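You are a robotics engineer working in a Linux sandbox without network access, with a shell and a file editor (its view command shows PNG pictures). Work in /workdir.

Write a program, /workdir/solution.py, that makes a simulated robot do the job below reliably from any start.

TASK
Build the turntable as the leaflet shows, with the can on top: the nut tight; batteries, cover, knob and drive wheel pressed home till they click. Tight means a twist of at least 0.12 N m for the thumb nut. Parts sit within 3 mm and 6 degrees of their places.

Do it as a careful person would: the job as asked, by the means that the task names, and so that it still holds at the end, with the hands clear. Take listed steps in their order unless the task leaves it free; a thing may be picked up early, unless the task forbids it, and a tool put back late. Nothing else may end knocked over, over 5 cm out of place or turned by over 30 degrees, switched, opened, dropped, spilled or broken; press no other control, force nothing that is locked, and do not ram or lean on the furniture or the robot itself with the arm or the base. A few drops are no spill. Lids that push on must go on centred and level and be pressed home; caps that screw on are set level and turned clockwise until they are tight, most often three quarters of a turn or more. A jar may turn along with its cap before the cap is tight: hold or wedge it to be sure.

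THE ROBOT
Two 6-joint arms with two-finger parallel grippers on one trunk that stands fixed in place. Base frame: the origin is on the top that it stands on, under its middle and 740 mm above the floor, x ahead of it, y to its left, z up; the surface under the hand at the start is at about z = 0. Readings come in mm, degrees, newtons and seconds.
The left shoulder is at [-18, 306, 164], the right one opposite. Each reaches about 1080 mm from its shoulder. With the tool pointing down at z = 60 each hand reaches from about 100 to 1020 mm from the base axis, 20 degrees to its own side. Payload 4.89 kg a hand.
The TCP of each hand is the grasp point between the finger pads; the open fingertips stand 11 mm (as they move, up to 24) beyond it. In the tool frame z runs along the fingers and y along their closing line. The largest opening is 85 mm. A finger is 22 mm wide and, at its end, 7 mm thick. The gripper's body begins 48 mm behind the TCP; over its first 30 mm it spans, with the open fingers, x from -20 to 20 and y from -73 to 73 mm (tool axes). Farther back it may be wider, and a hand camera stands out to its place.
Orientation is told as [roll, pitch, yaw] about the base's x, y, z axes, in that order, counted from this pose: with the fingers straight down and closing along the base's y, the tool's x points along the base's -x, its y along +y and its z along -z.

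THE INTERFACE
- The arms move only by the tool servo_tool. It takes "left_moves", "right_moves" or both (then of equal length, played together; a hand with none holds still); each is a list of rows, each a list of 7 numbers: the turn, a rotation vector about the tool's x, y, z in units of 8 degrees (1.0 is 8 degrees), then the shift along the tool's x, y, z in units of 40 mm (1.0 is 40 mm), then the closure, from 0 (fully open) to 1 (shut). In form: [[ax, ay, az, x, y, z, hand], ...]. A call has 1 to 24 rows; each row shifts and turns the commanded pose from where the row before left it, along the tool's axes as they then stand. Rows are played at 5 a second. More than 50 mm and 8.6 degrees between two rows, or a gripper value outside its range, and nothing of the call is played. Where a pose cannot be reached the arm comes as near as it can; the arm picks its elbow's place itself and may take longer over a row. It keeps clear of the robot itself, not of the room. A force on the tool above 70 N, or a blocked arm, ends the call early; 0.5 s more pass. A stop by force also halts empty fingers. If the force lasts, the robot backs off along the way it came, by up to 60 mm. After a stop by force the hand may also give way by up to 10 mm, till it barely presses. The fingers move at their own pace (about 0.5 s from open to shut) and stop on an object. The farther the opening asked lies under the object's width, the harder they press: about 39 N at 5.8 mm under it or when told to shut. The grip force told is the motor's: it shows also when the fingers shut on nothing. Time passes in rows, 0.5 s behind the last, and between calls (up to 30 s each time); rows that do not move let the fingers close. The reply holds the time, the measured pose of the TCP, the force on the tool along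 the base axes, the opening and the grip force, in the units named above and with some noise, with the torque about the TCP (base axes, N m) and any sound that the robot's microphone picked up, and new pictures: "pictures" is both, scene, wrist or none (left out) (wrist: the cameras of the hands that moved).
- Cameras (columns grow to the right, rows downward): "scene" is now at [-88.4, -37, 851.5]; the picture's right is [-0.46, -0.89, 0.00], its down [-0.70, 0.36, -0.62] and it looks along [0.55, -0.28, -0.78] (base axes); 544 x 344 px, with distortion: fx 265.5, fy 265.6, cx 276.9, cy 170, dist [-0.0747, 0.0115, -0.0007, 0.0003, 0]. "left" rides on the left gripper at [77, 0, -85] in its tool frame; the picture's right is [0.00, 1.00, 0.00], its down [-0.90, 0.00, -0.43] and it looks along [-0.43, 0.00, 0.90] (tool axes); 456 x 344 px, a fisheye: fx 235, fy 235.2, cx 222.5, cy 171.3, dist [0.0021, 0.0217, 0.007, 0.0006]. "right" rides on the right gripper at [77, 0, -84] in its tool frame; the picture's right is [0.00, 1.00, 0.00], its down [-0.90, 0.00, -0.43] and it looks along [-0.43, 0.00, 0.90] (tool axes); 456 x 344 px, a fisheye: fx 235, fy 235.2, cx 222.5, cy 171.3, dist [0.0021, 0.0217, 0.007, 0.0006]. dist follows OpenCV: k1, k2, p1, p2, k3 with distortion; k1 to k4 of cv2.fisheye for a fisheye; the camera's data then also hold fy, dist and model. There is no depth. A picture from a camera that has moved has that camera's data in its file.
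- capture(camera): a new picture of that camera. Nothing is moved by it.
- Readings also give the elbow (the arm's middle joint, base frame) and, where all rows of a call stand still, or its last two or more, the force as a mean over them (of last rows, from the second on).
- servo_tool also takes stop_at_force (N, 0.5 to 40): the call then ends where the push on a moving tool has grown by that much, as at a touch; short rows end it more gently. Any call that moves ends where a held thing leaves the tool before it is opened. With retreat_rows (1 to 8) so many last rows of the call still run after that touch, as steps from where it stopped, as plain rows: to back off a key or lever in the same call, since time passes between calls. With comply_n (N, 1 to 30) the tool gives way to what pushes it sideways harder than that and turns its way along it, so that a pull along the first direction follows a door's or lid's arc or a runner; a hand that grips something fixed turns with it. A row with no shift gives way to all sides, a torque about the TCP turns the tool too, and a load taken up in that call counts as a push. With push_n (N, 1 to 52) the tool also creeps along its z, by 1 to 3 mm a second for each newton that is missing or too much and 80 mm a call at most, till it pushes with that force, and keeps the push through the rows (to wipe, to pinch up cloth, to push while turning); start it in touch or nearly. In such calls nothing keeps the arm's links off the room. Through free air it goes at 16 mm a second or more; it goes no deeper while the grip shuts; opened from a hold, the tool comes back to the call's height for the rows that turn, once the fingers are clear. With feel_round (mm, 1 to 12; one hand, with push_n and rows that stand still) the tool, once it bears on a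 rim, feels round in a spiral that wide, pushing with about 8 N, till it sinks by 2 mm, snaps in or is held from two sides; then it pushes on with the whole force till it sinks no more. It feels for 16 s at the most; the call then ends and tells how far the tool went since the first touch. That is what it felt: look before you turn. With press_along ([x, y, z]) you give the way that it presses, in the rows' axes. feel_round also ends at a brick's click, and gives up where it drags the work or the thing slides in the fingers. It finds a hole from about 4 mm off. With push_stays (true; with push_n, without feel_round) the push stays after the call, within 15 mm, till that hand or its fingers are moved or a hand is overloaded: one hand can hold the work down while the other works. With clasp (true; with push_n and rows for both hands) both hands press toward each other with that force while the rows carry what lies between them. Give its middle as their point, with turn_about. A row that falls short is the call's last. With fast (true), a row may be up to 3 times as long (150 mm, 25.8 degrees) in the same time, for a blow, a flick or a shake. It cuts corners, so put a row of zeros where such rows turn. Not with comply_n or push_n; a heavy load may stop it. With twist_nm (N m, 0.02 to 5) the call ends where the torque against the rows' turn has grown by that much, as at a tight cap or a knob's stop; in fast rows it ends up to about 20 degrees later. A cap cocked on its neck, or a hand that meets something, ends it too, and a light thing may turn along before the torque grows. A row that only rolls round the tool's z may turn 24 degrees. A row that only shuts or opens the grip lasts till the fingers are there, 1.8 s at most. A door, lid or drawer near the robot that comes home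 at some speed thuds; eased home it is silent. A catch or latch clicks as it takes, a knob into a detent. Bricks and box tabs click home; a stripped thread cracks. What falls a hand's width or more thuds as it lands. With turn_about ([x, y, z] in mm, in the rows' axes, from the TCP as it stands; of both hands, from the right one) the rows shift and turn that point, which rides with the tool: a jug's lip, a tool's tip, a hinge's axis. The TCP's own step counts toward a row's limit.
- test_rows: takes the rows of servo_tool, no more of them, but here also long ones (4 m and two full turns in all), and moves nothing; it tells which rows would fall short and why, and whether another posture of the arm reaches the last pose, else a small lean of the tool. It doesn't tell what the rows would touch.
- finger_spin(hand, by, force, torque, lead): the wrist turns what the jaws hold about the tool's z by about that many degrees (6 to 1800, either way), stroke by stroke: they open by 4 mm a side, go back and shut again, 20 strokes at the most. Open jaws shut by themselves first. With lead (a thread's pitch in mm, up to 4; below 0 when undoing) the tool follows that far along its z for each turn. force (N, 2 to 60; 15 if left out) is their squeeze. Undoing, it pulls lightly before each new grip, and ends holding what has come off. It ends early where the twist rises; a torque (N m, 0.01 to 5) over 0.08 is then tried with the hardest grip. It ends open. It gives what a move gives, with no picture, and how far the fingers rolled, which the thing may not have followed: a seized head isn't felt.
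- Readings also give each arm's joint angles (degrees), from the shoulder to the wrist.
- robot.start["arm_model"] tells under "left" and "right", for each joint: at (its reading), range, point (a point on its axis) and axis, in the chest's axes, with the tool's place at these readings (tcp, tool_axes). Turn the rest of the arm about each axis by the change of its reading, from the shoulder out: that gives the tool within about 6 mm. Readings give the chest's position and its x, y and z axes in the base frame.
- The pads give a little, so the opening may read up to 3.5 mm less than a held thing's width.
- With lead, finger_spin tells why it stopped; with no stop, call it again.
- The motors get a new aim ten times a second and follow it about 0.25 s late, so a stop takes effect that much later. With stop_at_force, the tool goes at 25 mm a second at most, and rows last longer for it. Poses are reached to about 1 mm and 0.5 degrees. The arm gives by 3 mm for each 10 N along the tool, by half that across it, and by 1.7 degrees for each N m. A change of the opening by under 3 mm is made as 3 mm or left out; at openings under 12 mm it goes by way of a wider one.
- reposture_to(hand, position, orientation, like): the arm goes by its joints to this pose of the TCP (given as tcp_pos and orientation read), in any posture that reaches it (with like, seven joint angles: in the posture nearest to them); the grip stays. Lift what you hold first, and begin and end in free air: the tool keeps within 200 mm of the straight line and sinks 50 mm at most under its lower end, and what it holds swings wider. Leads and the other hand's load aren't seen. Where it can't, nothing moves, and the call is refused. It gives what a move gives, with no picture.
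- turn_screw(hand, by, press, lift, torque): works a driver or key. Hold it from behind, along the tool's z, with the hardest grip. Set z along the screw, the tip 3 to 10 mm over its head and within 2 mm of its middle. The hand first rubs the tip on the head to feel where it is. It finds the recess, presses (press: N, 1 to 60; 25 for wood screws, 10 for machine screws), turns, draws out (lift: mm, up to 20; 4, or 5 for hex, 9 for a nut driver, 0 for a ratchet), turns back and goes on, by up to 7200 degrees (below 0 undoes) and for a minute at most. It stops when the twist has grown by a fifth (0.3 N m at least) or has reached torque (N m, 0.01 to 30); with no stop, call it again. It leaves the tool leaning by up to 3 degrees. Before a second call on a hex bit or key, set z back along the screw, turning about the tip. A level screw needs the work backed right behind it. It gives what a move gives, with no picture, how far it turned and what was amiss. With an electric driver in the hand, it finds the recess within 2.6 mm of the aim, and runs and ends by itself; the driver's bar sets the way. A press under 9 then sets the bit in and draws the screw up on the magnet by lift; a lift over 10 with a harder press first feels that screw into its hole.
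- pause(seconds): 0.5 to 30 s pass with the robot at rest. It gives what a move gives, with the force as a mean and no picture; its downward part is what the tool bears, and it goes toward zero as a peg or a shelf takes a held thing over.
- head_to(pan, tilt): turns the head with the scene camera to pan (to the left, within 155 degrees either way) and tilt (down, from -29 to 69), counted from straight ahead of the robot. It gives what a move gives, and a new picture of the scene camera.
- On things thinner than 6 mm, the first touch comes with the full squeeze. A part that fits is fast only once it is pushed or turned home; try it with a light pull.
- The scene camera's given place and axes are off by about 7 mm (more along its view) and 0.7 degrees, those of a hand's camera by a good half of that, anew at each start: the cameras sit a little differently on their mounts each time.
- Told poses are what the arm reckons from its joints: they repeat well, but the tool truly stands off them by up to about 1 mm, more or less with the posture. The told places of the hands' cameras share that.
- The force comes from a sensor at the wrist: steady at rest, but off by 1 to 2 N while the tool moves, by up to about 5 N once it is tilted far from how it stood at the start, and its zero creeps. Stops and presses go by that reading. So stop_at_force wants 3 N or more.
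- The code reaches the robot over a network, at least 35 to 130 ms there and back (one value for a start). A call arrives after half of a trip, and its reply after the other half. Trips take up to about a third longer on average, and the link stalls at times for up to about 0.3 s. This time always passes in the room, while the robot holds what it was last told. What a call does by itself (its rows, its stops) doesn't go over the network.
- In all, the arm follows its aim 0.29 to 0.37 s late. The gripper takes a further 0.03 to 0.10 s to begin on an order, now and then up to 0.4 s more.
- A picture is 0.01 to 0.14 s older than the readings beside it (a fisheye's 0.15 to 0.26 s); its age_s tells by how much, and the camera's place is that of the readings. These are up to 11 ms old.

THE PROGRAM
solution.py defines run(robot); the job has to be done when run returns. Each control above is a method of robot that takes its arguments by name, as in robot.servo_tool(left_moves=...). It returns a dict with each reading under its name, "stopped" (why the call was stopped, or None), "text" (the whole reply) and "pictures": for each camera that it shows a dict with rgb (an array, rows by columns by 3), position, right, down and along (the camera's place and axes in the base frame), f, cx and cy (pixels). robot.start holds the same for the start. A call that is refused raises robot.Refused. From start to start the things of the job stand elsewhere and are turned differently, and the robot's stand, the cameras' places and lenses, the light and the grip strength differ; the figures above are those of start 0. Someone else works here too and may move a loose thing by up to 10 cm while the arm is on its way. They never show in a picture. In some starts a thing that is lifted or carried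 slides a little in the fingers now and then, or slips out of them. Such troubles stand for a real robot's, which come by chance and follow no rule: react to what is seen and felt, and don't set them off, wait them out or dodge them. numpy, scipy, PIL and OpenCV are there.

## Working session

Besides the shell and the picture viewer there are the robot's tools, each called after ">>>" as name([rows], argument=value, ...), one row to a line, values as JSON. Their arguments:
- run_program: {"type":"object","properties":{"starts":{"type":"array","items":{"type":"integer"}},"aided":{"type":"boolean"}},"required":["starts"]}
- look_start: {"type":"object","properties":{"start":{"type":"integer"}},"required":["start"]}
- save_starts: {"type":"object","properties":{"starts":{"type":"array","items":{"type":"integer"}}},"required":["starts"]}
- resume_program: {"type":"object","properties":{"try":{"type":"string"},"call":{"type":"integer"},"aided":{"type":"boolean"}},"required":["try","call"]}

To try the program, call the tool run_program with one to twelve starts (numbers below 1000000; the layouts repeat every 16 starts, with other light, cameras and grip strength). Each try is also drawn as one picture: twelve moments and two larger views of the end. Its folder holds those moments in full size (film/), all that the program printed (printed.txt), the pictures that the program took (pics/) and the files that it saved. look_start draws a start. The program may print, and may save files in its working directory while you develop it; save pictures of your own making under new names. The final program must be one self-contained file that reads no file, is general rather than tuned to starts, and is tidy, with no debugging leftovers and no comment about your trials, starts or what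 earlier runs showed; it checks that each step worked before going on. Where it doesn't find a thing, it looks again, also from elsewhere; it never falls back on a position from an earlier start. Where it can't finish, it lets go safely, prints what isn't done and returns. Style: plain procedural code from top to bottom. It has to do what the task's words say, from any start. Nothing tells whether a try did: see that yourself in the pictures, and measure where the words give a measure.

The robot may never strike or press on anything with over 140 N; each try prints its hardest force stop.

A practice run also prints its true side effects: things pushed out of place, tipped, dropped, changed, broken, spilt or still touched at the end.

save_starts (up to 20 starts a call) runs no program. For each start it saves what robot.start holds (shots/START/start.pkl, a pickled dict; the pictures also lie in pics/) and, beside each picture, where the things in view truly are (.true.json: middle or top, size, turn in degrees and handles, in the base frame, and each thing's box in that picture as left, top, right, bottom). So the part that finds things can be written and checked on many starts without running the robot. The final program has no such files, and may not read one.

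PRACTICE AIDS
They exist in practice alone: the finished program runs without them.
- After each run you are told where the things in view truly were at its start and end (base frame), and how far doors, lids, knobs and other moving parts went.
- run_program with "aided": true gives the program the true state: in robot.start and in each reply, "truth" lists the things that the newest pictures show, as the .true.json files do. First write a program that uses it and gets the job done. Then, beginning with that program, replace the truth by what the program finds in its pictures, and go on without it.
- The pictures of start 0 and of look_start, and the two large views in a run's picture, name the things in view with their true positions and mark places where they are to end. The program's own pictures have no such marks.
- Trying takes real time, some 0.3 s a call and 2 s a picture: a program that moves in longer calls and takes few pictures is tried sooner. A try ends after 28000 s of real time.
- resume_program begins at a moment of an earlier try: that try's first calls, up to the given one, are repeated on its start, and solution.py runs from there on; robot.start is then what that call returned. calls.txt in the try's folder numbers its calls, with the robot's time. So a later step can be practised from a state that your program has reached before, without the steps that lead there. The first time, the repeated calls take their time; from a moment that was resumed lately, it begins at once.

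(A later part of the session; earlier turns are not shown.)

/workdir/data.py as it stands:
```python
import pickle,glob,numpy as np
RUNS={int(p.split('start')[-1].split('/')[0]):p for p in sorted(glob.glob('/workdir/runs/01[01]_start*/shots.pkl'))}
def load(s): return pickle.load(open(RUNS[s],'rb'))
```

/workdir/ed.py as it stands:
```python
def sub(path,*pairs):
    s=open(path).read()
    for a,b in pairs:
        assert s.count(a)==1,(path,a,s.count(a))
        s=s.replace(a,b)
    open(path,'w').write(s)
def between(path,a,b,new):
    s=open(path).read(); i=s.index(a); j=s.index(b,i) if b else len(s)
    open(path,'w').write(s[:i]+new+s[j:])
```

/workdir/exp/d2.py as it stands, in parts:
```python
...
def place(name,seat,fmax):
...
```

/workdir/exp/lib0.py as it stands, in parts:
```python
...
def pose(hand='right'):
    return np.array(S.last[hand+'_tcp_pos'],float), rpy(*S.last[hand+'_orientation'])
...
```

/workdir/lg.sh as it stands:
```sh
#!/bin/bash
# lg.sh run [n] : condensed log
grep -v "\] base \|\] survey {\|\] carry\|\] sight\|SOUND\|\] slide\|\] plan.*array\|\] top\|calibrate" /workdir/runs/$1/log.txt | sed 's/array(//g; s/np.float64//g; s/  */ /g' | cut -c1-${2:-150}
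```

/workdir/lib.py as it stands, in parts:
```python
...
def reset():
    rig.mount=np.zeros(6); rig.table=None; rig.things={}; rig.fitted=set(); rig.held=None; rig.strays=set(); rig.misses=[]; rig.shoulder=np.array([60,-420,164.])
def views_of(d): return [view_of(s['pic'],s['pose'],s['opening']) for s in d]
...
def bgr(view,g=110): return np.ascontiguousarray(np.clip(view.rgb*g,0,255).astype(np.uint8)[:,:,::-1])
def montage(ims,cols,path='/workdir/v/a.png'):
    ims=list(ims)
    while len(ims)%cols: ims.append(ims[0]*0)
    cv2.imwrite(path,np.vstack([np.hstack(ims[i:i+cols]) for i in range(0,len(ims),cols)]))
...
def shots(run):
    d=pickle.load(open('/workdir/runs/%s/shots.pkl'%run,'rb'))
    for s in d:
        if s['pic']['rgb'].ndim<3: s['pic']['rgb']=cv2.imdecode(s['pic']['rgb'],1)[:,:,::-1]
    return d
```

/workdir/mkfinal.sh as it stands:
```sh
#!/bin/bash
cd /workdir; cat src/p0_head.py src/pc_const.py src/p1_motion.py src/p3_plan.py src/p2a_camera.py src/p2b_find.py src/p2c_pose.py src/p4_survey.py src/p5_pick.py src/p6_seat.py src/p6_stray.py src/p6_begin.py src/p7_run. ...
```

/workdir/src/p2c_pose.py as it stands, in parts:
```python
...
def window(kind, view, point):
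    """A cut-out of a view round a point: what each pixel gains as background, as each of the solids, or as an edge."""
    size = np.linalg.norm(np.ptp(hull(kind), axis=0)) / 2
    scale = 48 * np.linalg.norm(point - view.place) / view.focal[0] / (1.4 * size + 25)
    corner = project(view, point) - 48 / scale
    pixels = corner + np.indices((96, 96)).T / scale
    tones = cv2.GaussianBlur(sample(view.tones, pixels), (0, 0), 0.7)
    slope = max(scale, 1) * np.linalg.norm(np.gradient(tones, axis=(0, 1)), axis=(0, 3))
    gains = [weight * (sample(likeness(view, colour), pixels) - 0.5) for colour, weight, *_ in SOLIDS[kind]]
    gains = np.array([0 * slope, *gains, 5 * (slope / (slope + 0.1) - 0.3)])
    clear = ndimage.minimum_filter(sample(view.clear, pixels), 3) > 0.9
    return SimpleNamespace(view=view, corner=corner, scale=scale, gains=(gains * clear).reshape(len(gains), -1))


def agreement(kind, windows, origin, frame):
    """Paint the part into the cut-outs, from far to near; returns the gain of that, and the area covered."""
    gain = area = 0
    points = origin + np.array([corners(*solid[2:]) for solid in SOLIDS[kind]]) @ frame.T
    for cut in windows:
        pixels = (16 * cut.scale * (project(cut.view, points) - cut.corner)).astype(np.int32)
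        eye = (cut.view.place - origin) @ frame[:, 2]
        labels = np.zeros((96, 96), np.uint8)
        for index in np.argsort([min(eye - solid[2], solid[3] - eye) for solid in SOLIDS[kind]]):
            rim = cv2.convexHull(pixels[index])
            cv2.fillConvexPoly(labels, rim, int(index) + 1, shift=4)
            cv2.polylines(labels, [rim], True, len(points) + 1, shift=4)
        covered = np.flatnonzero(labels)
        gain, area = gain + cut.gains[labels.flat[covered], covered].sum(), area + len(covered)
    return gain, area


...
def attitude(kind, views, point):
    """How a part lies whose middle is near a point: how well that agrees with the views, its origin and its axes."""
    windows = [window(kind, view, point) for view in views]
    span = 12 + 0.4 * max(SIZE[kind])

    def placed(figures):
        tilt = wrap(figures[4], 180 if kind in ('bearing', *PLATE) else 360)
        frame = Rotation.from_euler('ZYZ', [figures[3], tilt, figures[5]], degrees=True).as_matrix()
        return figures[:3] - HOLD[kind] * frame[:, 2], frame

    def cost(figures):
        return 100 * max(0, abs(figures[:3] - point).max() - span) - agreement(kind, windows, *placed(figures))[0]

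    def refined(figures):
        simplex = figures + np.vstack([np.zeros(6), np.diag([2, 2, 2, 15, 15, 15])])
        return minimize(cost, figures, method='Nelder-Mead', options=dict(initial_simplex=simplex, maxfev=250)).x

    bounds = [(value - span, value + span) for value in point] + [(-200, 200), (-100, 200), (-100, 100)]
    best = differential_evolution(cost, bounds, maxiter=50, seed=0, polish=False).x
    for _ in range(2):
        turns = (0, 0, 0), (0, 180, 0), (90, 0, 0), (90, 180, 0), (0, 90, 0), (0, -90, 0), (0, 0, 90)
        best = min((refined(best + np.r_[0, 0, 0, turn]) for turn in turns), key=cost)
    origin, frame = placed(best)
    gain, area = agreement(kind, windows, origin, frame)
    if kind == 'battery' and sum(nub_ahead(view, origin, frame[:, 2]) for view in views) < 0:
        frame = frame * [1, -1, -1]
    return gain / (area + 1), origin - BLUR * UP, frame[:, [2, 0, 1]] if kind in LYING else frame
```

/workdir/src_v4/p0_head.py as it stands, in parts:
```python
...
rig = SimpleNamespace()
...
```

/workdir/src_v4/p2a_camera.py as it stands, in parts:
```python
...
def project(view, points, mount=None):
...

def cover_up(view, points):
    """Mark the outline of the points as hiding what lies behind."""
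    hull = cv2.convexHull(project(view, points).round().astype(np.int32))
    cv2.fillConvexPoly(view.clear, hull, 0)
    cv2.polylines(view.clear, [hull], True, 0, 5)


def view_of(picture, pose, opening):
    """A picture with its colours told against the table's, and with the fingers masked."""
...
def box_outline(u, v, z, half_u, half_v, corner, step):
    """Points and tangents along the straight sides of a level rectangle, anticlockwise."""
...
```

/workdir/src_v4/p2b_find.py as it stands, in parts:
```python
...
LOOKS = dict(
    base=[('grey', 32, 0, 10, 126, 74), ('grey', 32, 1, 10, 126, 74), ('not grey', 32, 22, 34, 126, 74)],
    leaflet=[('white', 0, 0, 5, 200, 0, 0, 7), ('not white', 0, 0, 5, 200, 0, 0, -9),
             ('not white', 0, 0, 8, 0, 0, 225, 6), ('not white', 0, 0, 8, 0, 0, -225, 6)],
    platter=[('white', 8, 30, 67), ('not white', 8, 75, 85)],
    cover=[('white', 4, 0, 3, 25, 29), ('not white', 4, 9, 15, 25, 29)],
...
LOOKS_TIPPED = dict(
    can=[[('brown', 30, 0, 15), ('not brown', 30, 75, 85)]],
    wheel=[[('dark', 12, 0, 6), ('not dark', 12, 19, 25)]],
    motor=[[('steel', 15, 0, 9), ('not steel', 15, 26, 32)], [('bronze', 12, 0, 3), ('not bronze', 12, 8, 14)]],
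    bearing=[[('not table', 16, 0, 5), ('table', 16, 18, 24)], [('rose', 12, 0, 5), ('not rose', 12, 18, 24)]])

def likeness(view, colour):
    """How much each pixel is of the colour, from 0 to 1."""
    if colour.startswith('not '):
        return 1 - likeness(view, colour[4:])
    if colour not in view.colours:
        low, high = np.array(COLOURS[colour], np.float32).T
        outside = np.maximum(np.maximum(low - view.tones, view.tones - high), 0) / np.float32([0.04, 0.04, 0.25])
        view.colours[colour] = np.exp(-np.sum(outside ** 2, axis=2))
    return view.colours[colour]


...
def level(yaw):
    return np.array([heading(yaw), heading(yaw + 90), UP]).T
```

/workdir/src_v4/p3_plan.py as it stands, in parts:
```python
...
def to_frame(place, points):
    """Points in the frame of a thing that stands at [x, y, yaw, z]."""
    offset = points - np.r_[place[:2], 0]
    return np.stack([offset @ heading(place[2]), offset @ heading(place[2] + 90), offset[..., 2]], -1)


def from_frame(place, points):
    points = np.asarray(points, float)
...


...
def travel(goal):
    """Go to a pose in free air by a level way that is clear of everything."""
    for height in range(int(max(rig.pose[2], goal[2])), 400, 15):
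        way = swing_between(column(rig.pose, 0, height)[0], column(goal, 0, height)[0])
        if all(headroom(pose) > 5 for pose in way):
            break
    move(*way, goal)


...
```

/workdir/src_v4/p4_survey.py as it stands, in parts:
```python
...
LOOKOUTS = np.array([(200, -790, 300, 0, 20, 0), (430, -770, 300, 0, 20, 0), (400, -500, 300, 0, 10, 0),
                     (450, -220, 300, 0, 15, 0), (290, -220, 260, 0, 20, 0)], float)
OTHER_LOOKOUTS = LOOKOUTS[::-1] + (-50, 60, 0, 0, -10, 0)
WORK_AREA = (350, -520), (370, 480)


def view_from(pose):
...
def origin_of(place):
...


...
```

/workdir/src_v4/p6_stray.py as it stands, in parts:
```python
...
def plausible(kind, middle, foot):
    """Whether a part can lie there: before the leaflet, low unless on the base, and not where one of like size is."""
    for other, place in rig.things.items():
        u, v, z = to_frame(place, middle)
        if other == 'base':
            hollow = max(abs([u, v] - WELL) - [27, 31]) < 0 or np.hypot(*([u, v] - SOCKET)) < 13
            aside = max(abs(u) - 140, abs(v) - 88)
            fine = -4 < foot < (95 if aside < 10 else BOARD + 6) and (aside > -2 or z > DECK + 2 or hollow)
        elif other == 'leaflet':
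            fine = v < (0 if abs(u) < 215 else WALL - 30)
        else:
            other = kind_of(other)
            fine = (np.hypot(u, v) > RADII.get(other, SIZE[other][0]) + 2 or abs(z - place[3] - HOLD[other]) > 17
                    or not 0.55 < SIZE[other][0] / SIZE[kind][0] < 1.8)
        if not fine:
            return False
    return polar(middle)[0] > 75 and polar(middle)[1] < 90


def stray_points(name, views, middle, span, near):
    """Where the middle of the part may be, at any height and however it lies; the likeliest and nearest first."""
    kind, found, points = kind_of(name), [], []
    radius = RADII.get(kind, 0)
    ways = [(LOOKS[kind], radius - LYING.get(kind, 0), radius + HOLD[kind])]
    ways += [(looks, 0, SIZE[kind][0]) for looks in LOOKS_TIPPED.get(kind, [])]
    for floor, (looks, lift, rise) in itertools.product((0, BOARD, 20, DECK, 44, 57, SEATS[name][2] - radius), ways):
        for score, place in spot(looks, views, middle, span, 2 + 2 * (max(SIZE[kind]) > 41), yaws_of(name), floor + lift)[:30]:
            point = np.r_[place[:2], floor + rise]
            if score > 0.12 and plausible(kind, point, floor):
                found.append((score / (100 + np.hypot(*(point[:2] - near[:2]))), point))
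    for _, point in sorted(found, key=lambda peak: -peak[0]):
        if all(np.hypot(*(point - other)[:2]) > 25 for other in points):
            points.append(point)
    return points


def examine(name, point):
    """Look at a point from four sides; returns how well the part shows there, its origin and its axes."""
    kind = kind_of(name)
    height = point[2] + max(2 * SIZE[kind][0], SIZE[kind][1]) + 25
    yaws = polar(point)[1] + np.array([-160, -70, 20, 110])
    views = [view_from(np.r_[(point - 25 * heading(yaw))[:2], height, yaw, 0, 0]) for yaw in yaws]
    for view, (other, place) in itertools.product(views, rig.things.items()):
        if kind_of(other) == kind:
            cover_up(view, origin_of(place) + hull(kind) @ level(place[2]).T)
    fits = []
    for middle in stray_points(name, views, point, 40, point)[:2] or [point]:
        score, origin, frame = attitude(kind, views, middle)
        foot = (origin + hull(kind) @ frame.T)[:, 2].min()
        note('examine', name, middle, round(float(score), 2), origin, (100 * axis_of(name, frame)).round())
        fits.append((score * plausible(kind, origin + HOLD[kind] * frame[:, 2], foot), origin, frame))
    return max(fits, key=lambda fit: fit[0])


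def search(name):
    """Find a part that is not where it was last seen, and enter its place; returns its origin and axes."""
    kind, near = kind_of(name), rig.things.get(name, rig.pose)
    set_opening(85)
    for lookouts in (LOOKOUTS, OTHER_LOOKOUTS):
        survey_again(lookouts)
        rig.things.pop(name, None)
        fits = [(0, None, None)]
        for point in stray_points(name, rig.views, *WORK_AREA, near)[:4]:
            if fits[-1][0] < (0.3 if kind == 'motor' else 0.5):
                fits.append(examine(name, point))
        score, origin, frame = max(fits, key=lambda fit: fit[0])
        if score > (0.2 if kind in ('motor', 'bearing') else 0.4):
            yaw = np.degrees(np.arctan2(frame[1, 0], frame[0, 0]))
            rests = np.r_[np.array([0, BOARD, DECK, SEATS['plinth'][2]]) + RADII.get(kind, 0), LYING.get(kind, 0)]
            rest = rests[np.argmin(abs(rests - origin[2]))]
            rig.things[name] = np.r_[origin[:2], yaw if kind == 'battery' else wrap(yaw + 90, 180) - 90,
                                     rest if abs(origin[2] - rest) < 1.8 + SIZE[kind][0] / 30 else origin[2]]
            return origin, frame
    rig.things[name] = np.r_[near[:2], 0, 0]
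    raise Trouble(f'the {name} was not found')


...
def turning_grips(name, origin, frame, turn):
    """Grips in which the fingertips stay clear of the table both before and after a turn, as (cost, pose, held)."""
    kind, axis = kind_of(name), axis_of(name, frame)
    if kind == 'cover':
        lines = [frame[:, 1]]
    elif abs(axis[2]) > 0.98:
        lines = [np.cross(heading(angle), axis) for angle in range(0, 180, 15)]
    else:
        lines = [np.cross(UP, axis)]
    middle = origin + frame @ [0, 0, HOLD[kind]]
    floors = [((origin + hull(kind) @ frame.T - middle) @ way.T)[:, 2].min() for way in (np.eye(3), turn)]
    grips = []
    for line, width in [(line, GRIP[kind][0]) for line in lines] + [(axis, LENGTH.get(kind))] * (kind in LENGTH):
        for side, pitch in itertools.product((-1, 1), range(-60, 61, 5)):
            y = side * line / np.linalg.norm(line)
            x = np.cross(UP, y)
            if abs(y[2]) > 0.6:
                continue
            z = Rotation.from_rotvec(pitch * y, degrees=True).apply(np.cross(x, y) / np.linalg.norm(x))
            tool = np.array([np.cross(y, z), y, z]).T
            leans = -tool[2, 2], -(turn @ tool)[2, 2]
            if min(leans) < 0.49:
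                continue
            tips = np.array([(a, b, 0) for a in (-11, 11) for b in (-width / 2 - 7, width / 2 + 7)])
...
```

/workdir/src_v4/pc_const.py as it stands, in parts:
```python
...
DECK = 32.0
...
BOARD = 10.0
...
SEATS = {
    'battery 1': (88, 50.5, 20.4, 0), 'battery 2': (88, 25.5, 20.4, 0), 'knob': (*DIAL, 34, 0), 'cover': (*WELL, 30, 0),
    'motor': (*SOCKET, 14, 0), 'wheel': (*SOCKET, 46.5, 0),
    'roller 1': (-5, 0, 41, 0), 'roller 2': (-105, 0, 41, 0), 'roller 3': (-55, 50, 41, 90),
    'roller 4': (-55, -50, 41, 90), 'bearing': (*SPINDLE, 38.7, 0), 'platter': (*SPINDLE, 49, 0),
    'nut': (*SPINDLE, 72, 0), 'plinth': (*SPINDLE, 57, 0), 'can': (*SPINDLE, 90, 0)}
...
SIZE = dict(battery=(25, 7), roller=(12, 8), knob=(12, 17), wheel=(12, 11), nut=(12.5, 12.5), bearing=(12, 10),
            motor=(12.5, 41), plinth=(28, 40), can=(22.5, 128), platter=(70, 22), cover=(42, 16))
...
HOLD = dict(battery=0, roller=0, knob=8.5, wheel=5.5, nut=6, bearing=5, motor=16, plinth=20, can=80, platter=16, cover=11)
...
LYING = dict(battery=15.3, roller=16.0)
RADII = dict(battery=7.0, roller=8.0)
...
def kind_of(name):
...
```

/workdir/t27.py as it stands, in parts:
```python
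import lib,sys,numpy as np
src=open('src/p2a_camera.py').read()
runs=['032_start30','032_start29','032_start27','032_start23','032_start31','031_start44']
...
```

View /workdir/v/a.png

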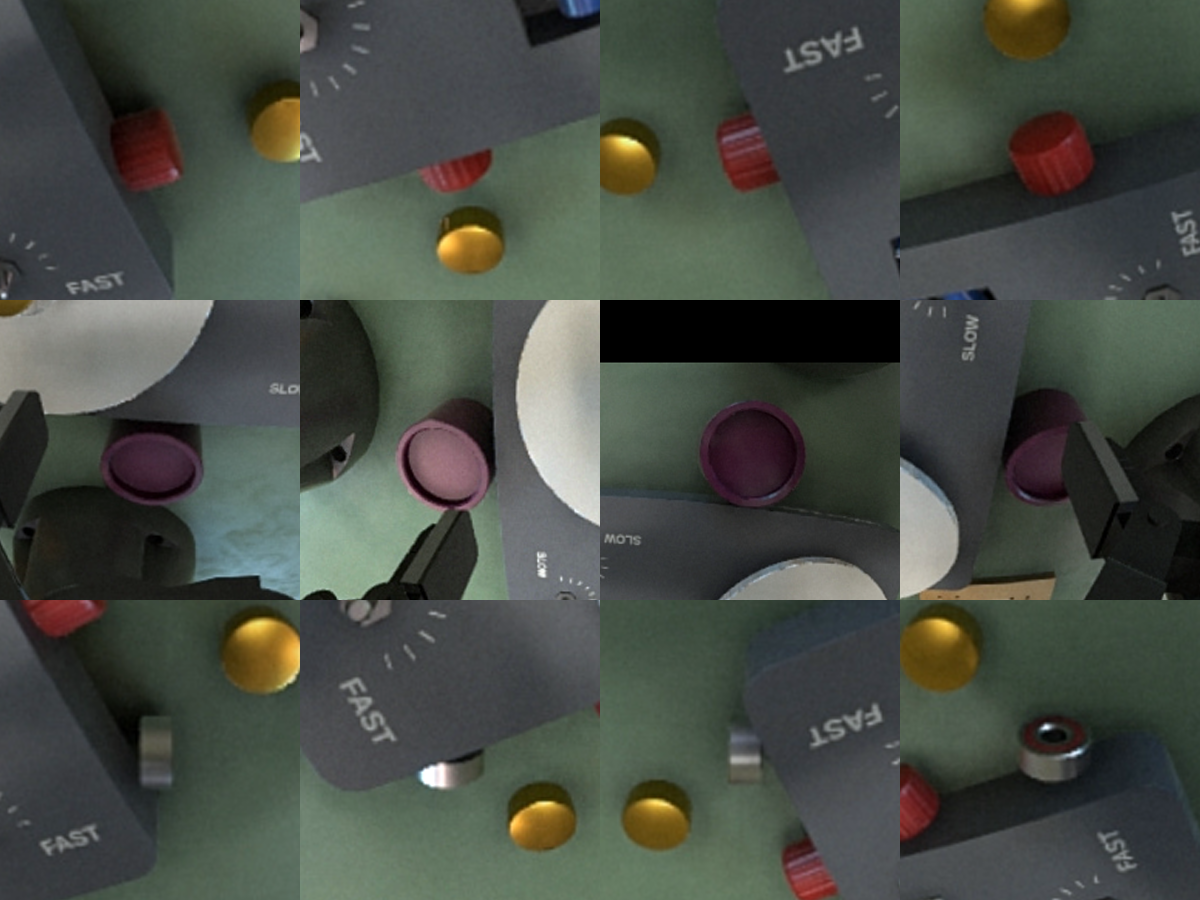

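```bash
cd /workdir && ./lg.sh 033_start35 130 | grep "FORCED\|examine\|set right\|TROUBLE\|GAVE\|grip" | grep -v "battery\|cover" | cut -c1-125 | awk '!s[$2 $3 $4 $5 $6]++' | head -60; echo; ./lg.sh 033_start46 130 | grep "FORCED\|examine\|set right\|TROUBLE\|GAVE" | grep "roller\|plinth" | cut -c1-125 | awk '!s[$2 $3 $4 $5 $6]++'| head -50; echo;  ./lg.sh 033_start42 190 | grep -A12 "FORCED DROP nut"
```

```text
[198] grip knob 23.5 22.5 [-0.4 -0.1 -1. -0.1 -0.2 0.1] [-0.6 -0.5 0.6]
[198] FORCED DROP knob deck [ 318.3 -581. 54.1] -37
[198] TROUBLE the knob was dropped on purpose [ 317.3 -570.5 86.8 -60.9 -0.2 -0.1]
[208] examine knob [ 322. -594. 40.5] 0.71 [ 320.8 -595.1 32.2] [ 1. 1. 100.]
[208] examine knob [ 314. -620. 65.5] 0.32 [ 320.9 -597.2 38.7] [-14. -47. 87.]
[208] grip knob 24.0 25.4 [-0.6 0.9 -0.9 0.2 -0.2 -0.1] [-0.5 -0.3 1. ]
[313] grip motor 24.4 22.6 [ 0.2 0.5 -0.5 -0.1 0. -0.1] [-0.2 1.5 -0.7]
[317] grip wheel 23.5 22.8 [ 0.3 -0. 0.3 0.1 0.3 0.3] [-0.5 1. 0.3]
[317] FORCED DROP wheel deck [ 394.4 -476.5 65.1] -37
[317] TROUBLE the wheel was dropped on purpose [ 396. -466.2 97.7 -31.6 -0.3 0.1]
[327] examine wheel [ 406. -524. 32.] 0.42 [ 409.5 -531.2 33.5] [ 54. 63. -56.]
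[327] examine wheel [ 398. -456. 12.] 0.25 [ 392.6 -460.6 10.5] [ -8. -87. 49.]
[331] examine wheel [ 388. -558. 32.] 0.52 [ 383. -561.8 37.6] [ 29. 29. -91.]
[331] set right wheel 156 90 122
[331] set right wheel 156 180 200
[331] grip 30.9 [ 390.9 -553.8 56.2 45.3 0. 0. ] [ 308.5 -721.9 26.1 -94.7 24.4 0. ] [11.3 -0. 18.6] 24
[331] grip wheel 16.7 0.0 [ 0.4 -0.5 0.6 -0. -0.2 -0.2] [0.3 0.1 0.2]
[331] TROUBLE the wheel was missed [ 391.5 -554.1 56.2 45.3 0. 0. ]
[341] examine wheel [ 376. -558. 32.] 0.5 [ 384.8 -558.1 34.6] [-15. -14. -98.]
[341] examine wheel [ 416. -532. 22.] 0.35 [ 410.2 -530.7 31.6] [ 45. 46. -77.]
[345] examine wheel [ 410. -526. 32.] 0.51 [ 409.1 -531.4 32.2] [ 19. 79. -59.]
[345] examine wheel [ 390. -566. 32.] 0.52 [ 383.8 -564.5 36.6] [ 27. 34. -90.]
[345] set right wheel 154 90 122
[345] set right wheel 154 180 194
[345] TROUBLE no way was found to take the wheel as it lies [ 427.7 -583. 81. 89.4 -0. 0. ]
[355] examine wheel [ 382. -558. 32.] 0.51 [ 382.6 -558.5 33.8] [ 4. -0. -100.]
[355] examine wheel [ 418. -532. 22.] 0.34 [ 412.8 -527.8 34.1] [-11. -3. -99.]
[355] set right wheel 178 90 324
[355] set right wheel 178 180 25128
[365] examine wheel [ 384. -562. 32.] 0.49 [ 384.4 -558.7 34. ] [-12. -12. -99.]
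[365] examine wheel [ 386. -534. 69.] 0.4 [ 396.3 -548.5 47. ] [55. 26. 79.]
[369] examine wheel [ 388. -560. 32.] 0.48 [ 387.1 -563.1 37.9] [ 10. 29. -95.]
[369] set right wheel 126 90 412
[379] examine wheel [ 392. -566. 32.] 0.52 [ 385. -565.1 36.7] [ 22. 47. -86.]
[379] set right wheel 149 90 140
[379] set right wheel 149 180 178
[389] examine wheel [ 378. -558. 32.] 0.49 [ 383.6 -558.6 34. ] [ -0. 0. -100.]
[393] examine wheel [ 388. -562. 32.] 0.51 [ 383.3 -565. 36.5] [ 32. 42. -85.]
[393] set right wheel 127 90 392
[403] examine wheel [ 412. -526. 32.] 0.52 [ 409.8 -530.8 33.4] [ 28. 75. -60.]
[417] examine wheel [ 406. -522. 32.] 0.47 [ 410.5 -530.1 33.7] [ 29. 66. -69.]
[417] examine wheel [ 390. -560. 32.] 0.51 [ 382. -562.3 36.9] [ 35. 26. -90.]
[427] set right wheel 173 90 276
[427] set right wheel 173 180 22896
[427] GAVE UP wheel the wheel could not be fitted
[429] grip roller 1 16.1 20.0 [ 0.9 0. -0.4 0.4 -0.3 0.2] [-0.4 0.4 0.2]
[429] FORCED DROP roller 1 deck [ 343.6 -460.9 68.2] -83
[429] TROUBLE the roller 1 was dropped on purpose [ 339.5 -464.3 88.1 -75.5 -0.1 -0.2]
[439] examine roller 1 [ 370. -492. 41.] 0.92 [ 371.1 -492.4 41.1] [ 9. 100. -4.]
[439] examine roller 1 [ 390. -512. 65.] 0.54 [ 373.4 -495.3 47.5] [ 24. -90. 36.]
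[439] TROUBLE the fingers met something on the way down to the roller 1 [ 371. -492.5 66.6 -95.2 -0. 0. ]
[449] set right roller 1 91 90 456
[449] grip 18.0 [ 371.3 -492.1 58.3 -4.8 -0. -0.6] [ 318. -712. 25.2 -64.8 -0. 0. ] [ 0. 0. 17.6] 24
[449] grip roller 1 22.9 16.9 [ 0.2 -0.1 -0.7 0.2 0. 0.1] [ 0.4 1.2 -0.3]
[459] examine roller 1 [ 316. -714. 8.] 0.85 [ 318. -712.1 8.3] [-84. -54. 0.]
[459] grip roller 1 16.1 25.3 [ 0. 0.8 -0.6 0.1 0. 0.1] [-0.6 0.6 -0.6]
[463] grip roller 2 16.1 25.0 [ 0.3 -0. 0.3 -0. -0.1 -0.2] [-1.1 1.3 -0.7]
[467] grip roller 3 16.5 24.5 [-0.8 0.2 -0.4 -0.1 -0.2 -0.1] [-0.4 1.3 -1. ]
[471] grip roller 4 16.1 24.7 [-0.1 0.5 -0.5 0.1 0.1 0.1] [-1.1 1.4 0.1]
[471] FORCED DROP roller 4 edge [ 279.2 -336.7 52.7] 3

[117] FORCED DROP roller 1 edge [ 357. -340.2 49.7] 6
[117] TROUBLE the roller 1 was dropped on purpose [ 366.4 -347.7 73.4 -37.9 -0. 0.1]
[127] examine roller 1 [ 340. -268. 18.] -0.56 [ 349.8 -252.4 0.6] [ 14. -92. 38.]
[131] examine roller 1 [ 320. -332. 18.] -0.55 [ 331.3 -347.3 0.8] [-92. 5. 38.]
[135] examine roller 1 [ 332. -292. 18.] -0.47 [ 348.6 -308.6 9.1] [85. 11. 52.]
[145] examine roller 1 [ 496. -466. 8.] -0.11 [ 488.7 -470.7 23.9] [ 29. -96. -0.]
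[161] GAVE UP roller 1 the roller 1 was not found
[217] FORCED DROP plinth deck [ 454.4 -545.3 56.2] -50
[217] TROUBLE the plinth was dropped on purpose [ 455.8 -534.2 104.2 -40.5 0.2 -0.1]
[227] examine plinth [ 454. -564. 20.] 0.52 [ 454.3 -563.3 28. ] [ -6. -27. 96.]
[231] examine plinth [ 416. -570. 52.] 0.33 [ 460.2 -565.2 50. ] [-81. 3. 59.]
[245] examine plinth [ 412. -562. 64.] 0.25 [ 445. -555.2 55.4] [-25. -65. 71.]
[245] TROUBLE the plinth was not found [ 372.1 -557. 121. 90.3 0. -0. ]
[273] examine plinth [ 412. -564. 64.] 0.24 [ 443.7 -553.8 58.2] [-19. -70. 69.]
[273] GAVE UP plinth the plinth was not found

[171] FORCED DROP nut edge [ 325.5 -629.2 56.1] -5
[171] TROUBLE the nut was dropped on purpose [ 327.8 -618.1 82.8 -76.6 -0.3 -0.1]
[177] survey again ['nut'] {'nut': [ 324., -654., 0., 0.])}
[181] examine nut [ 324. -656. 6.] 0.66 [ 324. -653.7 12.6] [ -2. -9. -100.]
[181] examine nut [ 288. -634. 63.] 0.05 [ 277.3 -640.4 77.7] [ -7. 94. -32.]
[181] set right nut 175 90 478
[181] grip 27.5 [ 324.3 -665.2 26.1 -90. 45. -1.4] [ 294.8 -730.4 25.6 10. -39.8 -1.4] [-1.4 0. 17.7] 25
[181] grip nut 24.0 19.0 [0.5 0.8 0.8 0.1 0. 0.1] [ 1.5 -2.4 0.4]
[181] sunk [285.2 -26.5 -57.6] [0.3 0.9 4. ]
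[181] NOT HOME nut
[187] survey again ['nut'] {'nut': [ 312., -726., 0., 0.])}
[191] examine nut [ 312. -726. 6.] 0.7 [ 305.8 -726.3 12.2] [98. 19. 6.]
[191] set right nut 86 0 46
```

```bash
cd /workdir && ./lg.sh 033_start35 130 | grep -A22 "FORCED DROP roller 4" | cut -c1-125;  ./lg.sh 033_start42 220 | grep -A22 "FORCED DROP nut" | tail -10; cat > t33.py <<'E'
from lib import *
import sys
d=shots(sys.argv[1]); reset(); view_of(d[0]['pic'],d[0]['pose'],d[0]['opening'])
montage([bgr(v) for v in views_of([d[int(i)] for i in sys.argv[2:]])],3)
E
python t33.py 033_start35 317 320 324 471 474 475
```

```text
[471] FORCED DROP roller 4 edge [ 279.2 -336.7 52.7] 3
[471] TROUBLE the roller 4 was dropped on purpose [ 276.5 -344.6 77.1 52.4 5.1 -0.1]
[477] survey again ['wheel', 'roller 4'] {'wheel': [ 322., -306., 0., 0.]), 'roller 4': [ 720., -228., -105., 16.])}
[481] examine roller 4 [ 294. -342. 65.] -0.03 [ 302.6 -328.8 47.8] [90. 43. 6.]
[485] examine roller 4 [ 372. -408. 65.] 0.0 [ 373.9 -403.7 47.4] [86. 51. 10.]
[489] examine roller 4 [ 300. -332. 65.] -0.02 [ 305.2 -321.9 48.3] [ 71. -42. -56.]
[489] examine roller 4 [ 342. -338. 65.] -0.12 [ 334.3 -323.6 47.4] [-78. -62. -7.]
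[493] examine roller 4 [ 338. -466. 65.] -0.0 [ 338.7 -464.3 47.5] [-61. -9. 79.]
[499] survey again ['roller 4'] {'roller 4': None}
[503] examine roller 4 [ 294. -340. 65.] -0.02 [ 302.2 -328. 47.7] [92. 34. 19.]
[507] examine roller 4 [ 372. -406. 65.] -0.0 [ 375.4 -403.1 47.5] [-99. 5. 16.]
[511] examine roller 4 [ 336. -464. 65.] -0.0 [ 338.3 -463.5 47.4] [ 3. 97. -24.]
[515] examine roller 4 [ 296. -334. 65.] 0.02 [ 283.7 -339.8 81. ] [ 62. -77. -15.]
[515] examine roller 4 [ 344. -338. 65.] -0.04 [ 357. -348.9 80.9] [ 4. 2. 100.]
[515] TROUBLE the roller 4 was not found [ 338.4 -339. 89. 130.9 -0. 0. ]
[521] survey again ['roller 4'] {'roller 4': None}
[525] examine roller 4 [ 294. -342. 65.] -0.03 [ 302.5 -328.4 47.6] [-95. -29. -9.]
[529] examine roller 4 [ 372. -408. 65.] -0.0 [ 375.7 -402.8 47.5] [ 98. -11. -18.]
[533] examine roller 4 [ 300. -332. 65.] -0.03 [ 305.4 -322.1 47.6] [ 61. -46. -65.]
[533] examine roller 4 [ 342. -338. 65.] -0.14 [ 333.1 -324.5 47.5] [-37. 36. 85.]
[537] examine roller 4 [ 338. -466. 65.] 0.0 [ 338.5 -465.2 47.4] [-62. 78. 6.]
[543] survey again ['roller 4'] {'roller 4': None}
[547] examine roller 4 [ 294. -342. 65.] -0.02 [ 302.4 -327.7 47.7] [93. 37. 5.]
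[191] grip 21.0 [ 325.1 -722.6 26.9 11. 35. 0. ] [ 289.6 -804.7 23.3 71. -51.3 -0. ] [ 7.7 -0. 23.3] 25
[191] grip nut 25.2 22.5 [ 0.1 0.4 -0. 0.2 0.2 -0.2] [ 2.5 -0.5 0.1]
[191] sunk [345.4 -50.8 -69.2] [-0.7 0. 4.5]
[191] NOT HOME nut
[191] TROUBLE the arm was stopped (out of reach) [ 202.4 -1053.9 279.3 71. -51.2 -0.1]
[191] GAVE UP nut the arm was stopped (out of reach)
[193] grip plinth 55.6 19.9 [-0.6 0.1 0.1 -0.3 0. -0.2] [ 0.4 -0.8 0.9]
[194] sunk [ 0. -0. 0.] [-0.2 -0.1 2.9]
[195] in seat plinth [0.95] [ 0. -0.3] 0.0
[197] grip can 43.2 18.9 [ 0.1 -0.3 0.7 0. 0.1 -0.2] [ 0.5 -0.3 1.6]
```

View /workdir/v/a.png

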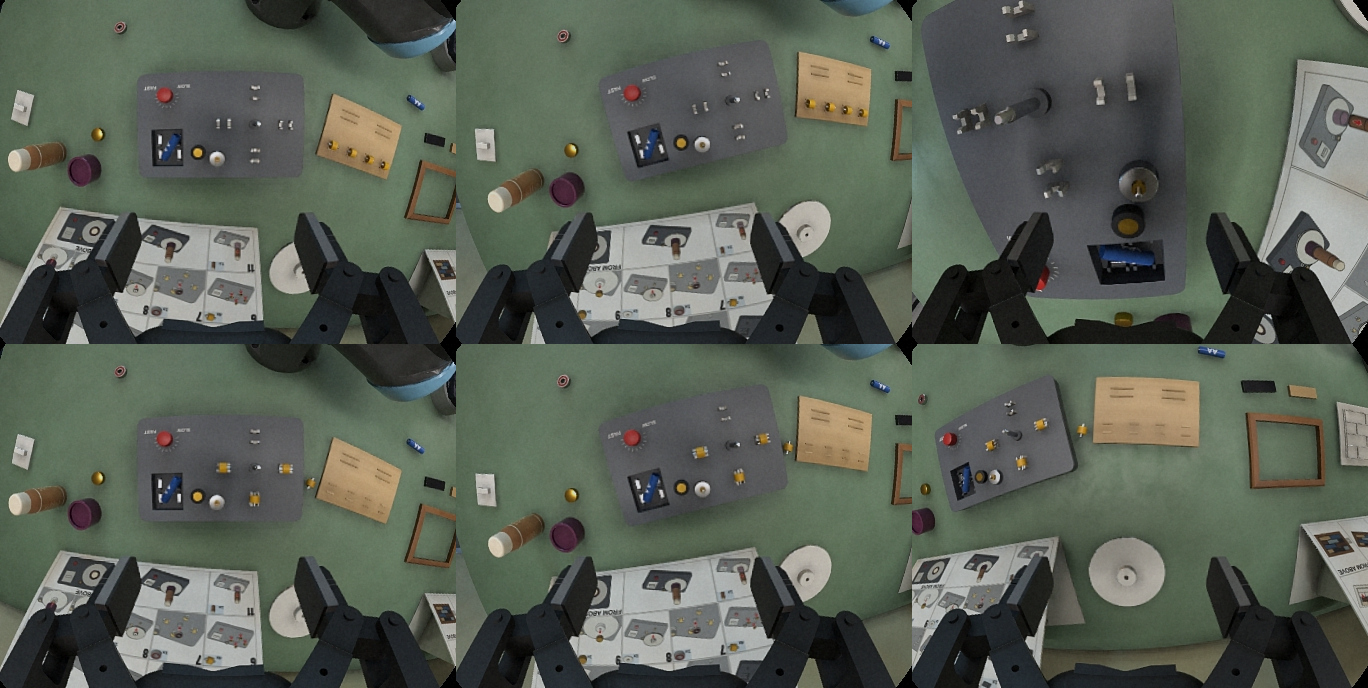

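```bash
cd /workdir && python - <<'E'
from ed import *
sub('src/p3_plan.py',('''    """Go to a pose in free air by a level way that is clear of everything."""
    for height in range(int(max(rig.pose[2], goal[2])), 400, 15):''','''    """Go to a pose in free air by a way that is clear of everything."""
    for height in range(int(np.median([rig.pose[2], goal[2], 170])), 400, 15):'''))
sub('src/p6_stray.py',
('''            other = kind_of(other)
            fine = (np.hypot(u, v) > RADII.get(other, SIZE[other][0]) + 2 or abs(z - place[3] - HOLD[other]) > 17
                    or not 0.55 < SIZE[other][0] / SIZE[kind][0] < 1.8)
''','''            other = kind_of(other)
            fine = (np.hypot(u, v) > RADII.get(other, SIZE[other][0]) + 2 or abs(z - place[3] - HOLD[other]) > 17
                    or not any({kind, other} <= group for group in LOOKALIKES))
'''),
('not where one of like size is','not where a look-alike is'),
('''    ways = [(LOOKS[kind], radius - LYING.get(kind, 0), radius + HOLD[kind])]
    ways += [(looks, 0, SIZE[kind][0]) for looks in LOOKS_TIPPED.get(kind, [])]
    for floor, (looks, lift, rise) in''','''    ways = [(1.0, LOOKS[kind], radius - LYING.get(kind, 0), radius + HOLD[kind])]
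    ways += [(0.5, looks, 0, SIZE[kind][0]) for looks in LOOKS_TIPPED.get(kind, [])]
    floors = 0, BOARD, 20, DECK, 44, 57, SEATS[name][2] - radius
    for floor, (weight, looks, lift, rise) in'''),
('''itertools.product((0, BOARD, 20, DECK, 44, 57, SEATS[name][2] - radius), ways)''','itertools.product(floors, ways)'),
('found.append((score / (100','found.append((weight * score / (100'),
('''    for view, (other, place) in itertools.product(views, rig.things.items()):
        if kind_of(other) == kind:
            cover_up(view, origin_of(place) + hull(kind) @ level(place[2]).T)
''','''    for view, (other, place) in itertools.product(views, rig.things.items()):
        if kind_of(other) == kind:
            cover_up(view, origin_of(place) + hull(kind) @ level(place[2]).T)
        elif other == 'base' and behind_deck(view, point):
            cover_up(view, from_frame(place, box_outline(0, 0, DECK, 138, 86, 10, 10)[0]), convex=False)
'''),
('''def examine(name''','''def behind_deck(view, point):
    """Whether a point beside the base is seen from across the deck."""
    there, eye = to_frame(rig.things['base'], np.array([point, view.place]))[:, :2]
    edge = np.clip(there, [-140, -88], [140, 88])
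    return (there - edge) @ (eye - edge) < 0


def examine(name'''),
('''    for lookouts in (LOOKOUTS, OTHER_LOOKOUTS):
        survey_again''','''    for lookouts, area in ((LOOKOUTS, WORK_AREA), (OTHER_LOOKOUTS, WIDER_AREA)):
        survey_again'''),
('rig.views, *WORK_AREA, near)[:4]','rig.views, *area, near)[:4]'),
("(0.3 if kind == 'motor' else 0.5)","dict(motor=0.3, wheel=0.6).get(kind, 0.5)"),
('''    middle = origin + frame @ [0, 0, HOLD[kind]]
    floors = [((origin + hull(kind) @ frame.T - middle) @ way.T)[:, 2].min() for way in (np.eye(3), turn)]
''','''    middle = origin + frame @ [0, 0, HOLD[kind]]
    on_base = (abs(to_frame(rig.things['base'], middle)[:2]) < [140, 88]).all()
    if kind == 'battery' and on_base and middle[2] < DECK + 4:
        middle = middle + 15 * np.sign(axis[2]) * axis
    floors = [((origin + hull(kind) @ frame.T - middle) @ way.T)[:, 2].min() for way in (np.eye(3), turn)]
    floors[0] = max(floors[0], on_base * DECK - middle[2])
'''))
sub('src/p4_survey.py',('WORK_AREA = (350, -520), (370, 480)\n','WORK_AREA = (350, -520), (370, 480)\nWIDER_AREA = (350, -500), (370, 530)\n'))
sub('src/p2b_find.py',('''

def likeness''','''LOOKALIKES = [{'battery'}, {'cover', 'platter'}, {'knob', 'wheel', 'nut', 'bearing', 'motor', 'roller'}]


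def likeness'''))
sub('src/p2a_camera.py',('''def cover_up(view, points):
    """Mark the outline of the points as hiding what lies behind."""
    hull = cv2.convexHull(project(view, points).round().astype(np.int32))
    cv2.fillConvexPoly(view.clear, hull, 0)
    cv2.polylines(view.clear, [hull], True, 0, 5)
''','''def cover_up(view, points, convex=True):
    """Mark the outline round the points, or the one through them, as hiding what lies behind."""
    pixels = project(view, points).round().astype(np.int32)
    rim = cv2.convexHull(pixels) if convex else pixels
    cv2.fillPoly(view.clear, [rim], 0)
    cv2.polylines(view.clear, [rim], True, 0, 5)
'''))
sub('src/p2c_pose.py',('''gains=(gains * clear).reshape(len(gains), -1))''','''gains=(gains * clear).reshape(len(gains), -1),
                           areas=np.where(clear, 1, 0.3))'''),
('area + len(covered)','area + cut.areas.flat[covered].sum()'),
('maxiter=50, seed=0, polish=False)','maxiter=50, seed=0, polish=False, x0=np.r_[point, 0, 0, 0])'))
E
sed -n 28,40p src/p2b_find.py
cat > t34.py <<'E'
# offline examine: run idx(log number of the examine line) name x y z
from lib import *
import lib,sys
from multiprocessing import Pool
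def job(a):
    run,i,name,p=a
    d=shots(run); reset(); view_of(d[0]['pic'],d[0]['pose'],d[0]['opening']); rig.mount=d[i-1]['mount']; rig.things=dict(d[i-1]['things']); rig.fitted=set(d[i-1]['fitted'])
    V=iter(views_of(d[i-4:i])); lib.view_from=lambda pose: next(V); out=[]; lib.note=lambda *a: out.append(' '.join(map(str,a)))
    q,o,f=examine(name,np.array(p,float))
    return f'{run} {i} '+'\n    '.join(out)+f'  => {q:.2f}'
if __name__=='__main__':
    J=[('033_start32',61,'knob',(262,-638,8.5)),('033_start32',309,'plinth',(190,-470,20)),('033_start32',195,'bearing',(238,-638,12)),('033_start32',191,'bearing',(300,-634,12)),('033_start35',327,'wheel',(396,-490,32)),('033_start35',331,'wheel',(390,-550,32)),('033_start46',227,'plinth',(454,-564,40)),('033_start42',39,'battery 2',(374,-496,39)),('033_start42',25,'battery 1',(382,-326,7)),('033_start32',121,'cover',(282,-652,21)),('033_start32',271,'platter',(366,-296,26)),('033_start32',37,'battery 2',(336,-342,20)),('033_start42',71,'motor',(198,-602,26)),('033_start42',181,'nut',(324,-656,6))]
    for r in Pool(8).imap(job,J): print(r)
E
nproc; time OMP_NUM_THREADS=1 python t34.py; python t22.py 033_start35 317 wheel 396 -466;  python t22.py 033_start32 181 bearing 258 -618
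```

```text
    nut=[('yellow', 12, 0, 7), ('yellow', 12, 8, 11.5), ('not yellow', 12, 17, 23)],
    motor=[('bronze', 31, 0, 3), ('steel', 30, 7, 11.5), ('table', 30, 17, 24)],
    roller=[('yellow', 18, 0, 2, 3, 4), ('not yellow', 18, 7, 12, 3, 4), ('not black', 18, 4, 8, 3, 4)],
    bearing=[('not rose', 10, 0, 2.5), ('not bronze', 10, 0, 3.5), ('rose', 10, 6, 10), ('not rose', 10, 16, 22),
             ('not red', 10, 0, 4)])
LOOKS_TIPPED = dict(
    can=[[('brown', 30, 0, 15), ('not brown', 30, 75, 85)]],
    wheel=[[('dark', 12, 0, 6), ('not dark', 12, 19, 25)]],
    motor=[[('steel', 15, 0, 9), ('not steel', 15, 26, 32)], [('bronze', 12, 0, 3), ('not bronze', 12, 8, 14)]],
    bearing=[[('not table', 16, 0, 5), ('table', 16, 18, 24)], [('rose', 12, 0, 5), ('not rose', 12, 18, 24)]])
LOOKALIKES = [{'battery'}, {'cover', 'platter'}, {'knob', 'wheel', 'nut', 'bearing', 'motor', 'roller'}]


2
033_start32 61 examine knob [ 264.  -636.     8.5] 0.58 [ 262.75 -627.77   11.57] [-15. -99.  -4.]
    examine knob [ 228.  -614.    65.5] 0.12 [ 214.74 -614.91   81.4 ] [ 58.  80. -14.]  => 0.58
033_start32 309 examine plinth [ 188. -470.   20.] 0.54 [ 184.04 -470.24   -1.3 ] [21. -3. 98.]
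    examine plinth [ 230. -444.   77.] 0.28 [ 213.06 -464.76   33.22] [-54. -36.  76.]  => 0.28
033_start32 195 examine bearing [ 236. -636.   12.] 0.53 [ 232.37 -638.86   11.58] [58. 79. 17.]
    examine bearing [ 200. -612.   69.] 0.16 [ 187.9  -623.71   79.11] [ 52. -34.  78.]  => 0.53
033_start32 191 examine bearing [ 274. -632.   56.] 0.33 [ 275.37 -638.1    47.42] [  3. -99.  15.]
    examine bearing [ 314. -608.   69.] 0.19 [ 299.   -604.44   77.47] [-35. -43.  83.]  => 0.19
033_start35 327 examine wheel [ 394.  -492.    37.5] 0.82 [ 392.7  -492.49   32.18] [ -1.  -1. 100.]
    examine wheel [ 406. -524.   32.] 0.4 [ 407.63 -531.1    33.7 ] [ 68.  59. -44.]  => 0.82
033_start35 331 examine wheel [ 388. -558.   32.] 0.53 [ 382.72 -561.72   37.83] [ 38.  27. -89.]
    examine wheel [ 406. -522.   32.] 0.45 [ 410.3  -530.02   32.61] [ 17.  74. -65.]  => 0.53
033_start46 227 examine plinth [ 454. -566.   52.] 0.65 [ 455.77 -562.14   40.43] [-12. -28.  95.]  => 0.65
033_start42 39 examine battery 2 [ 374. -496.   39.] 0.74 [ 373.04 -495.82   40.65] [   9. -100.   -2.]  => 0.74
033_start42 25 examine battery 1 [ 382. -326.    7.] 0.7 [ 381.73 -325.12    8.19] [12. 99. -0.]
    examine battery 1 [ 346. -366.   64.] 0.14 [ 342.37 -362.53   72.69] [ 12. -91. -39.]  => 0.70
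033_start32 121 examine cover [ 282. -648.   21.] 0.58 [ 283.53 -650.84   21.  ] [  2. -57.  82.]  => 0.58
033_start32 271 examine platter [ 366. -296.   26.] 0.62 [ 366.13 -293.26   19.04] [ 1. 24. 97.]  => 0.62
033_start32 37 examine battery 2 [ 334. -346.   17.] 0.69 [ 336.11 -340.71   24.56] [-15. -56.  82.]
    examine battery 2 [ 304. -370.   64.] 0.15 [ 290.51 -380.72   81.48] [-32. -68. -66.]  => 0.69
033_start42 71 examine motor [ 198. -600.   16.] 0.37 [ 197.27 -600.17    1.67] [  1.  -3. 100.]
    examine motor [ 238.  -578.    44.5] 0.35 [ 228.43 -601.42   23.35] [85.  5. 52.]  => 0.37
033_start42 181 examine nut [ 324. -654.    6.] 0.76 [ 323.92 -653.93   12.29] [  -1.   -0. -100.]
    examine nut [ 284. -628.   63.] 0.2 [ 272.79 -634.36   75.78] [67. 74. -3.]  => 0.76
[[392.0, -492.0, 38.0], [418.0, -520.0, 32.0], [428.0, -558.0, 32.0], [388.0, -574.0, 22.0], [384.0, -522.0, 69.0], [136.0, -406.0, 22.0]]
[[298.0, -634.0, 32.0], [234.0, -638.0, 12.0], [294.0, -660.0, 5.0], [370.0, -626.0, 44.0], [374.0, -726.0, 12.0], [402.0, -716.0, 12.0]]
real	0m34.194s
user	1m4.850s
sys	0m1.692s
```

```bash
cd /workdir && python - <<'E'
from ed import *
sub('src/p6_stray.py',("fine = -4 < foot < (95 if aside < 10 else BOARD + 6) and (aside > -2 or z > DECK + 2 or hollow)",
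"lowest, highest = -3 - SIZE[kind][0] / 5, 95 if aside < 10 else BOARD + 6\n            fine = lowest < foot < highest and (aside > -2 or z > DECK + 2 or hollow)"))
E
for r in runs/033_*; do echo $r; grep "\] base " $r/log.txt | awk '{printf "%s%s ", $1, $3}'; echo; done; grep -A14 "^\[167\]" runs/033_start32/log.txt | cut -c1-150 | head -30; python t33.py 033_start32 167 170 171
```

```text
runs/033_start32
[14]0.95 [24]0.88 [25]1.0 [28]0.91 [38]0.98 [48]0.98 [49]1.0 [52]0.94 [62]0.92 [76]0.94 [86]0.94 [102]0.94 [112]0.97 [122]0.94 [132]1.0 [133]1.0 [136]0.87 [146]0.86 [147]0.88 [150]0.88 [151]0.89 [154]0.86 [164]1.0 [165]1.0 [168]0.0 [169]0.86 [170]1.0 [171]0.0 [174]1.0 [175]1.0 [178]0.94 [179]0.91 [182]0.89 [204]0.94 [226]0.94 [248]0.92 [258]0.93 [259]0.96 [262]0.92 [272]0.95 [282]0.91 [283]0.97 [286]0.9 [296]0.93 [297]1.0 [300]0.9 [310]0.88 [320]0.88 [330]0.85 
runs/033_start35
[14]0.94 [24]0.94 [34]0.94 [44]0.94 [54]0.96 [64]0.94 [74]0.92 [84]0.94 [94]0.96 [106]0.88 [107]0.97 [117]0.97 [127]0.97 [137]0.97 [147]0.93 [157]0.94 [167]0.97 [177]0.97 [187]0.97 [199]0.93 [209]0.79 [210]0.92 [213]0.93 [223]1.0 [224]0.97 [234]1.0 [235]0.98 [245]1.0 [246]0.97 [256]1.0 [257]0.98 [267]0.98 [268]1.0 [278]1.0 [279]0.98 [289]1.0 [290]1.0 [300]1.0 [301]0.98 [311]1.0 [314]0.76 [315]1.0 [318]0.99 [332]0.98 [346]1.0 [356]0.99 [370]0.99 [380]0.99 [394]1.0 [404]1.0 [418]1.0 [430]1.0 [440]0.99 [450]0.99 [460]0.98 [461]1.0 [464]1.0 [465]1.0 [468]1.0 [469]1.0 [472]0.94 [494]1.0 [516]1.0 [538]1.0 [562]0.97 [572]1.0 [573]0.99 [576]1.0 [586]0.98 [596]1.0 [597]0.98 [607]1.0 [608]1.0 [611]0.91 [621]0.98 [622]1.0 [625]0.96 [635]0.95 [645]1.0 [655]1.0 [656]0.96 [659]1.0 [660]0.94 
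runs/033_start42
[12]0.92 [13]0.9 [16]0.85 [26]0.79 [27]0.8 [30]0.92 [40]0.73 [41]0.89 [44]0.8 [45]0.91 [48]0.76 [58]0.85 [59]0.97 [62]0.89 [72]0.61 [73]0.86 [76]0.74 [86]0.89 [87]0.95 [90]0.93 [100]1.0 [101]0.92 [104]0.86 [105]0.95 [108]0.92 [109]0.93 [112]0.91 [122]0.84 [123]0.68 [124]0.92 [134]0.91 [144]0.68 [145]0.84 [148]0.88 [158]0.91 [168]0.88 [169]0.83 [172]0.95 [182]0.96 [194]0.88 [195]0.92 [198]0.9 [208]0.86 [218]0.86 [219]0.92 
runs/033_start46
[14]1.0 [24]0.88 [25]0.94 [28]0.96 [29]0.94 [32]0.99 [42]0.99 [52]0.95 [62]1.0 [63]0.93 [66]0.99 [76]1.0 [77]0.98 [80]0.98 [90]1.0 [100]0.96 [101]1.0 [104]1.0 [114]0.95 [115]0.97 [118]1.0 [136]1.0 [146]1.0 [152]1.0 [164]1.0 [165]1.0 [168]1.0 [169]1.0 [172]1.0 [173]1.0 [176]1.0 [186]1.0 [187]1.0 [190]1.0 [191]1.0 [194]1.0 [204]1.0 [214]1.0 [215]1.0 [218]1.0 [232]0.94 [246]1.0 [260]0.94 
[167] sight roller 2 [-0.2  0.  -1.8  0. ]
[167] grip roller 2 15.8 36.1 [-0.2 -0.1  0.2 -0.1  0.1 -0.3] [0.7 0.9 1.5]
[167] carry 25 [35.8 27.7 27.7 39.7 39.7 39.7 39.7 28.9 38.6 49.7 62.7 62.7 68. ] 42.05232414946627
[168] slide 0.0
[168] base 0.0 [ 1.4 -0.2  0.8]
[169] base 0.86 [-3.   5.7  0.3]
[169] carry 20 [288.8 273.  257.4 242.  226.8 211.8 197.1 182.5 168.2 154. ] 64.49367458292863
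[170] slide 0.0
[170] base 1.0 [ 6.  -0.5  0.6]
[170]   sunk [-0.5 -0.2 -0.2] [-1.2  0.   3.3]
[171] base 0.0 [-3.5  0.4  0.2]
[171] in seat roller 2 [0.97] [-0.7  1. ] -2.25
[171] plan roller 3 (array([ 253.5, -288.9,   36.6,   75. ,    0. ,   10. ]), array([ 363. , -443.5,   61.9,   -6.5,    0. ,    0. ]))
[172] sight roller 3 [-0.6 -0.1 19.5  0. ]
[173] sight roller 3 [-0.5 -0.1 -1.   0. ]
[173] grip roller 3 15.8 35.1 [-0.8  0.4 -0.1  0.1 -0.1  0.1] [0.7 0.  1.3]
[173] carry 19 [35.9 27.5 27.5 27.5 27.5 27.6 27.6 35.3 49.6 49.6 49.6 49.6 49.6 49.6 58.6 62.6 62.6 62.6 68. ] 46.94248318838481
```

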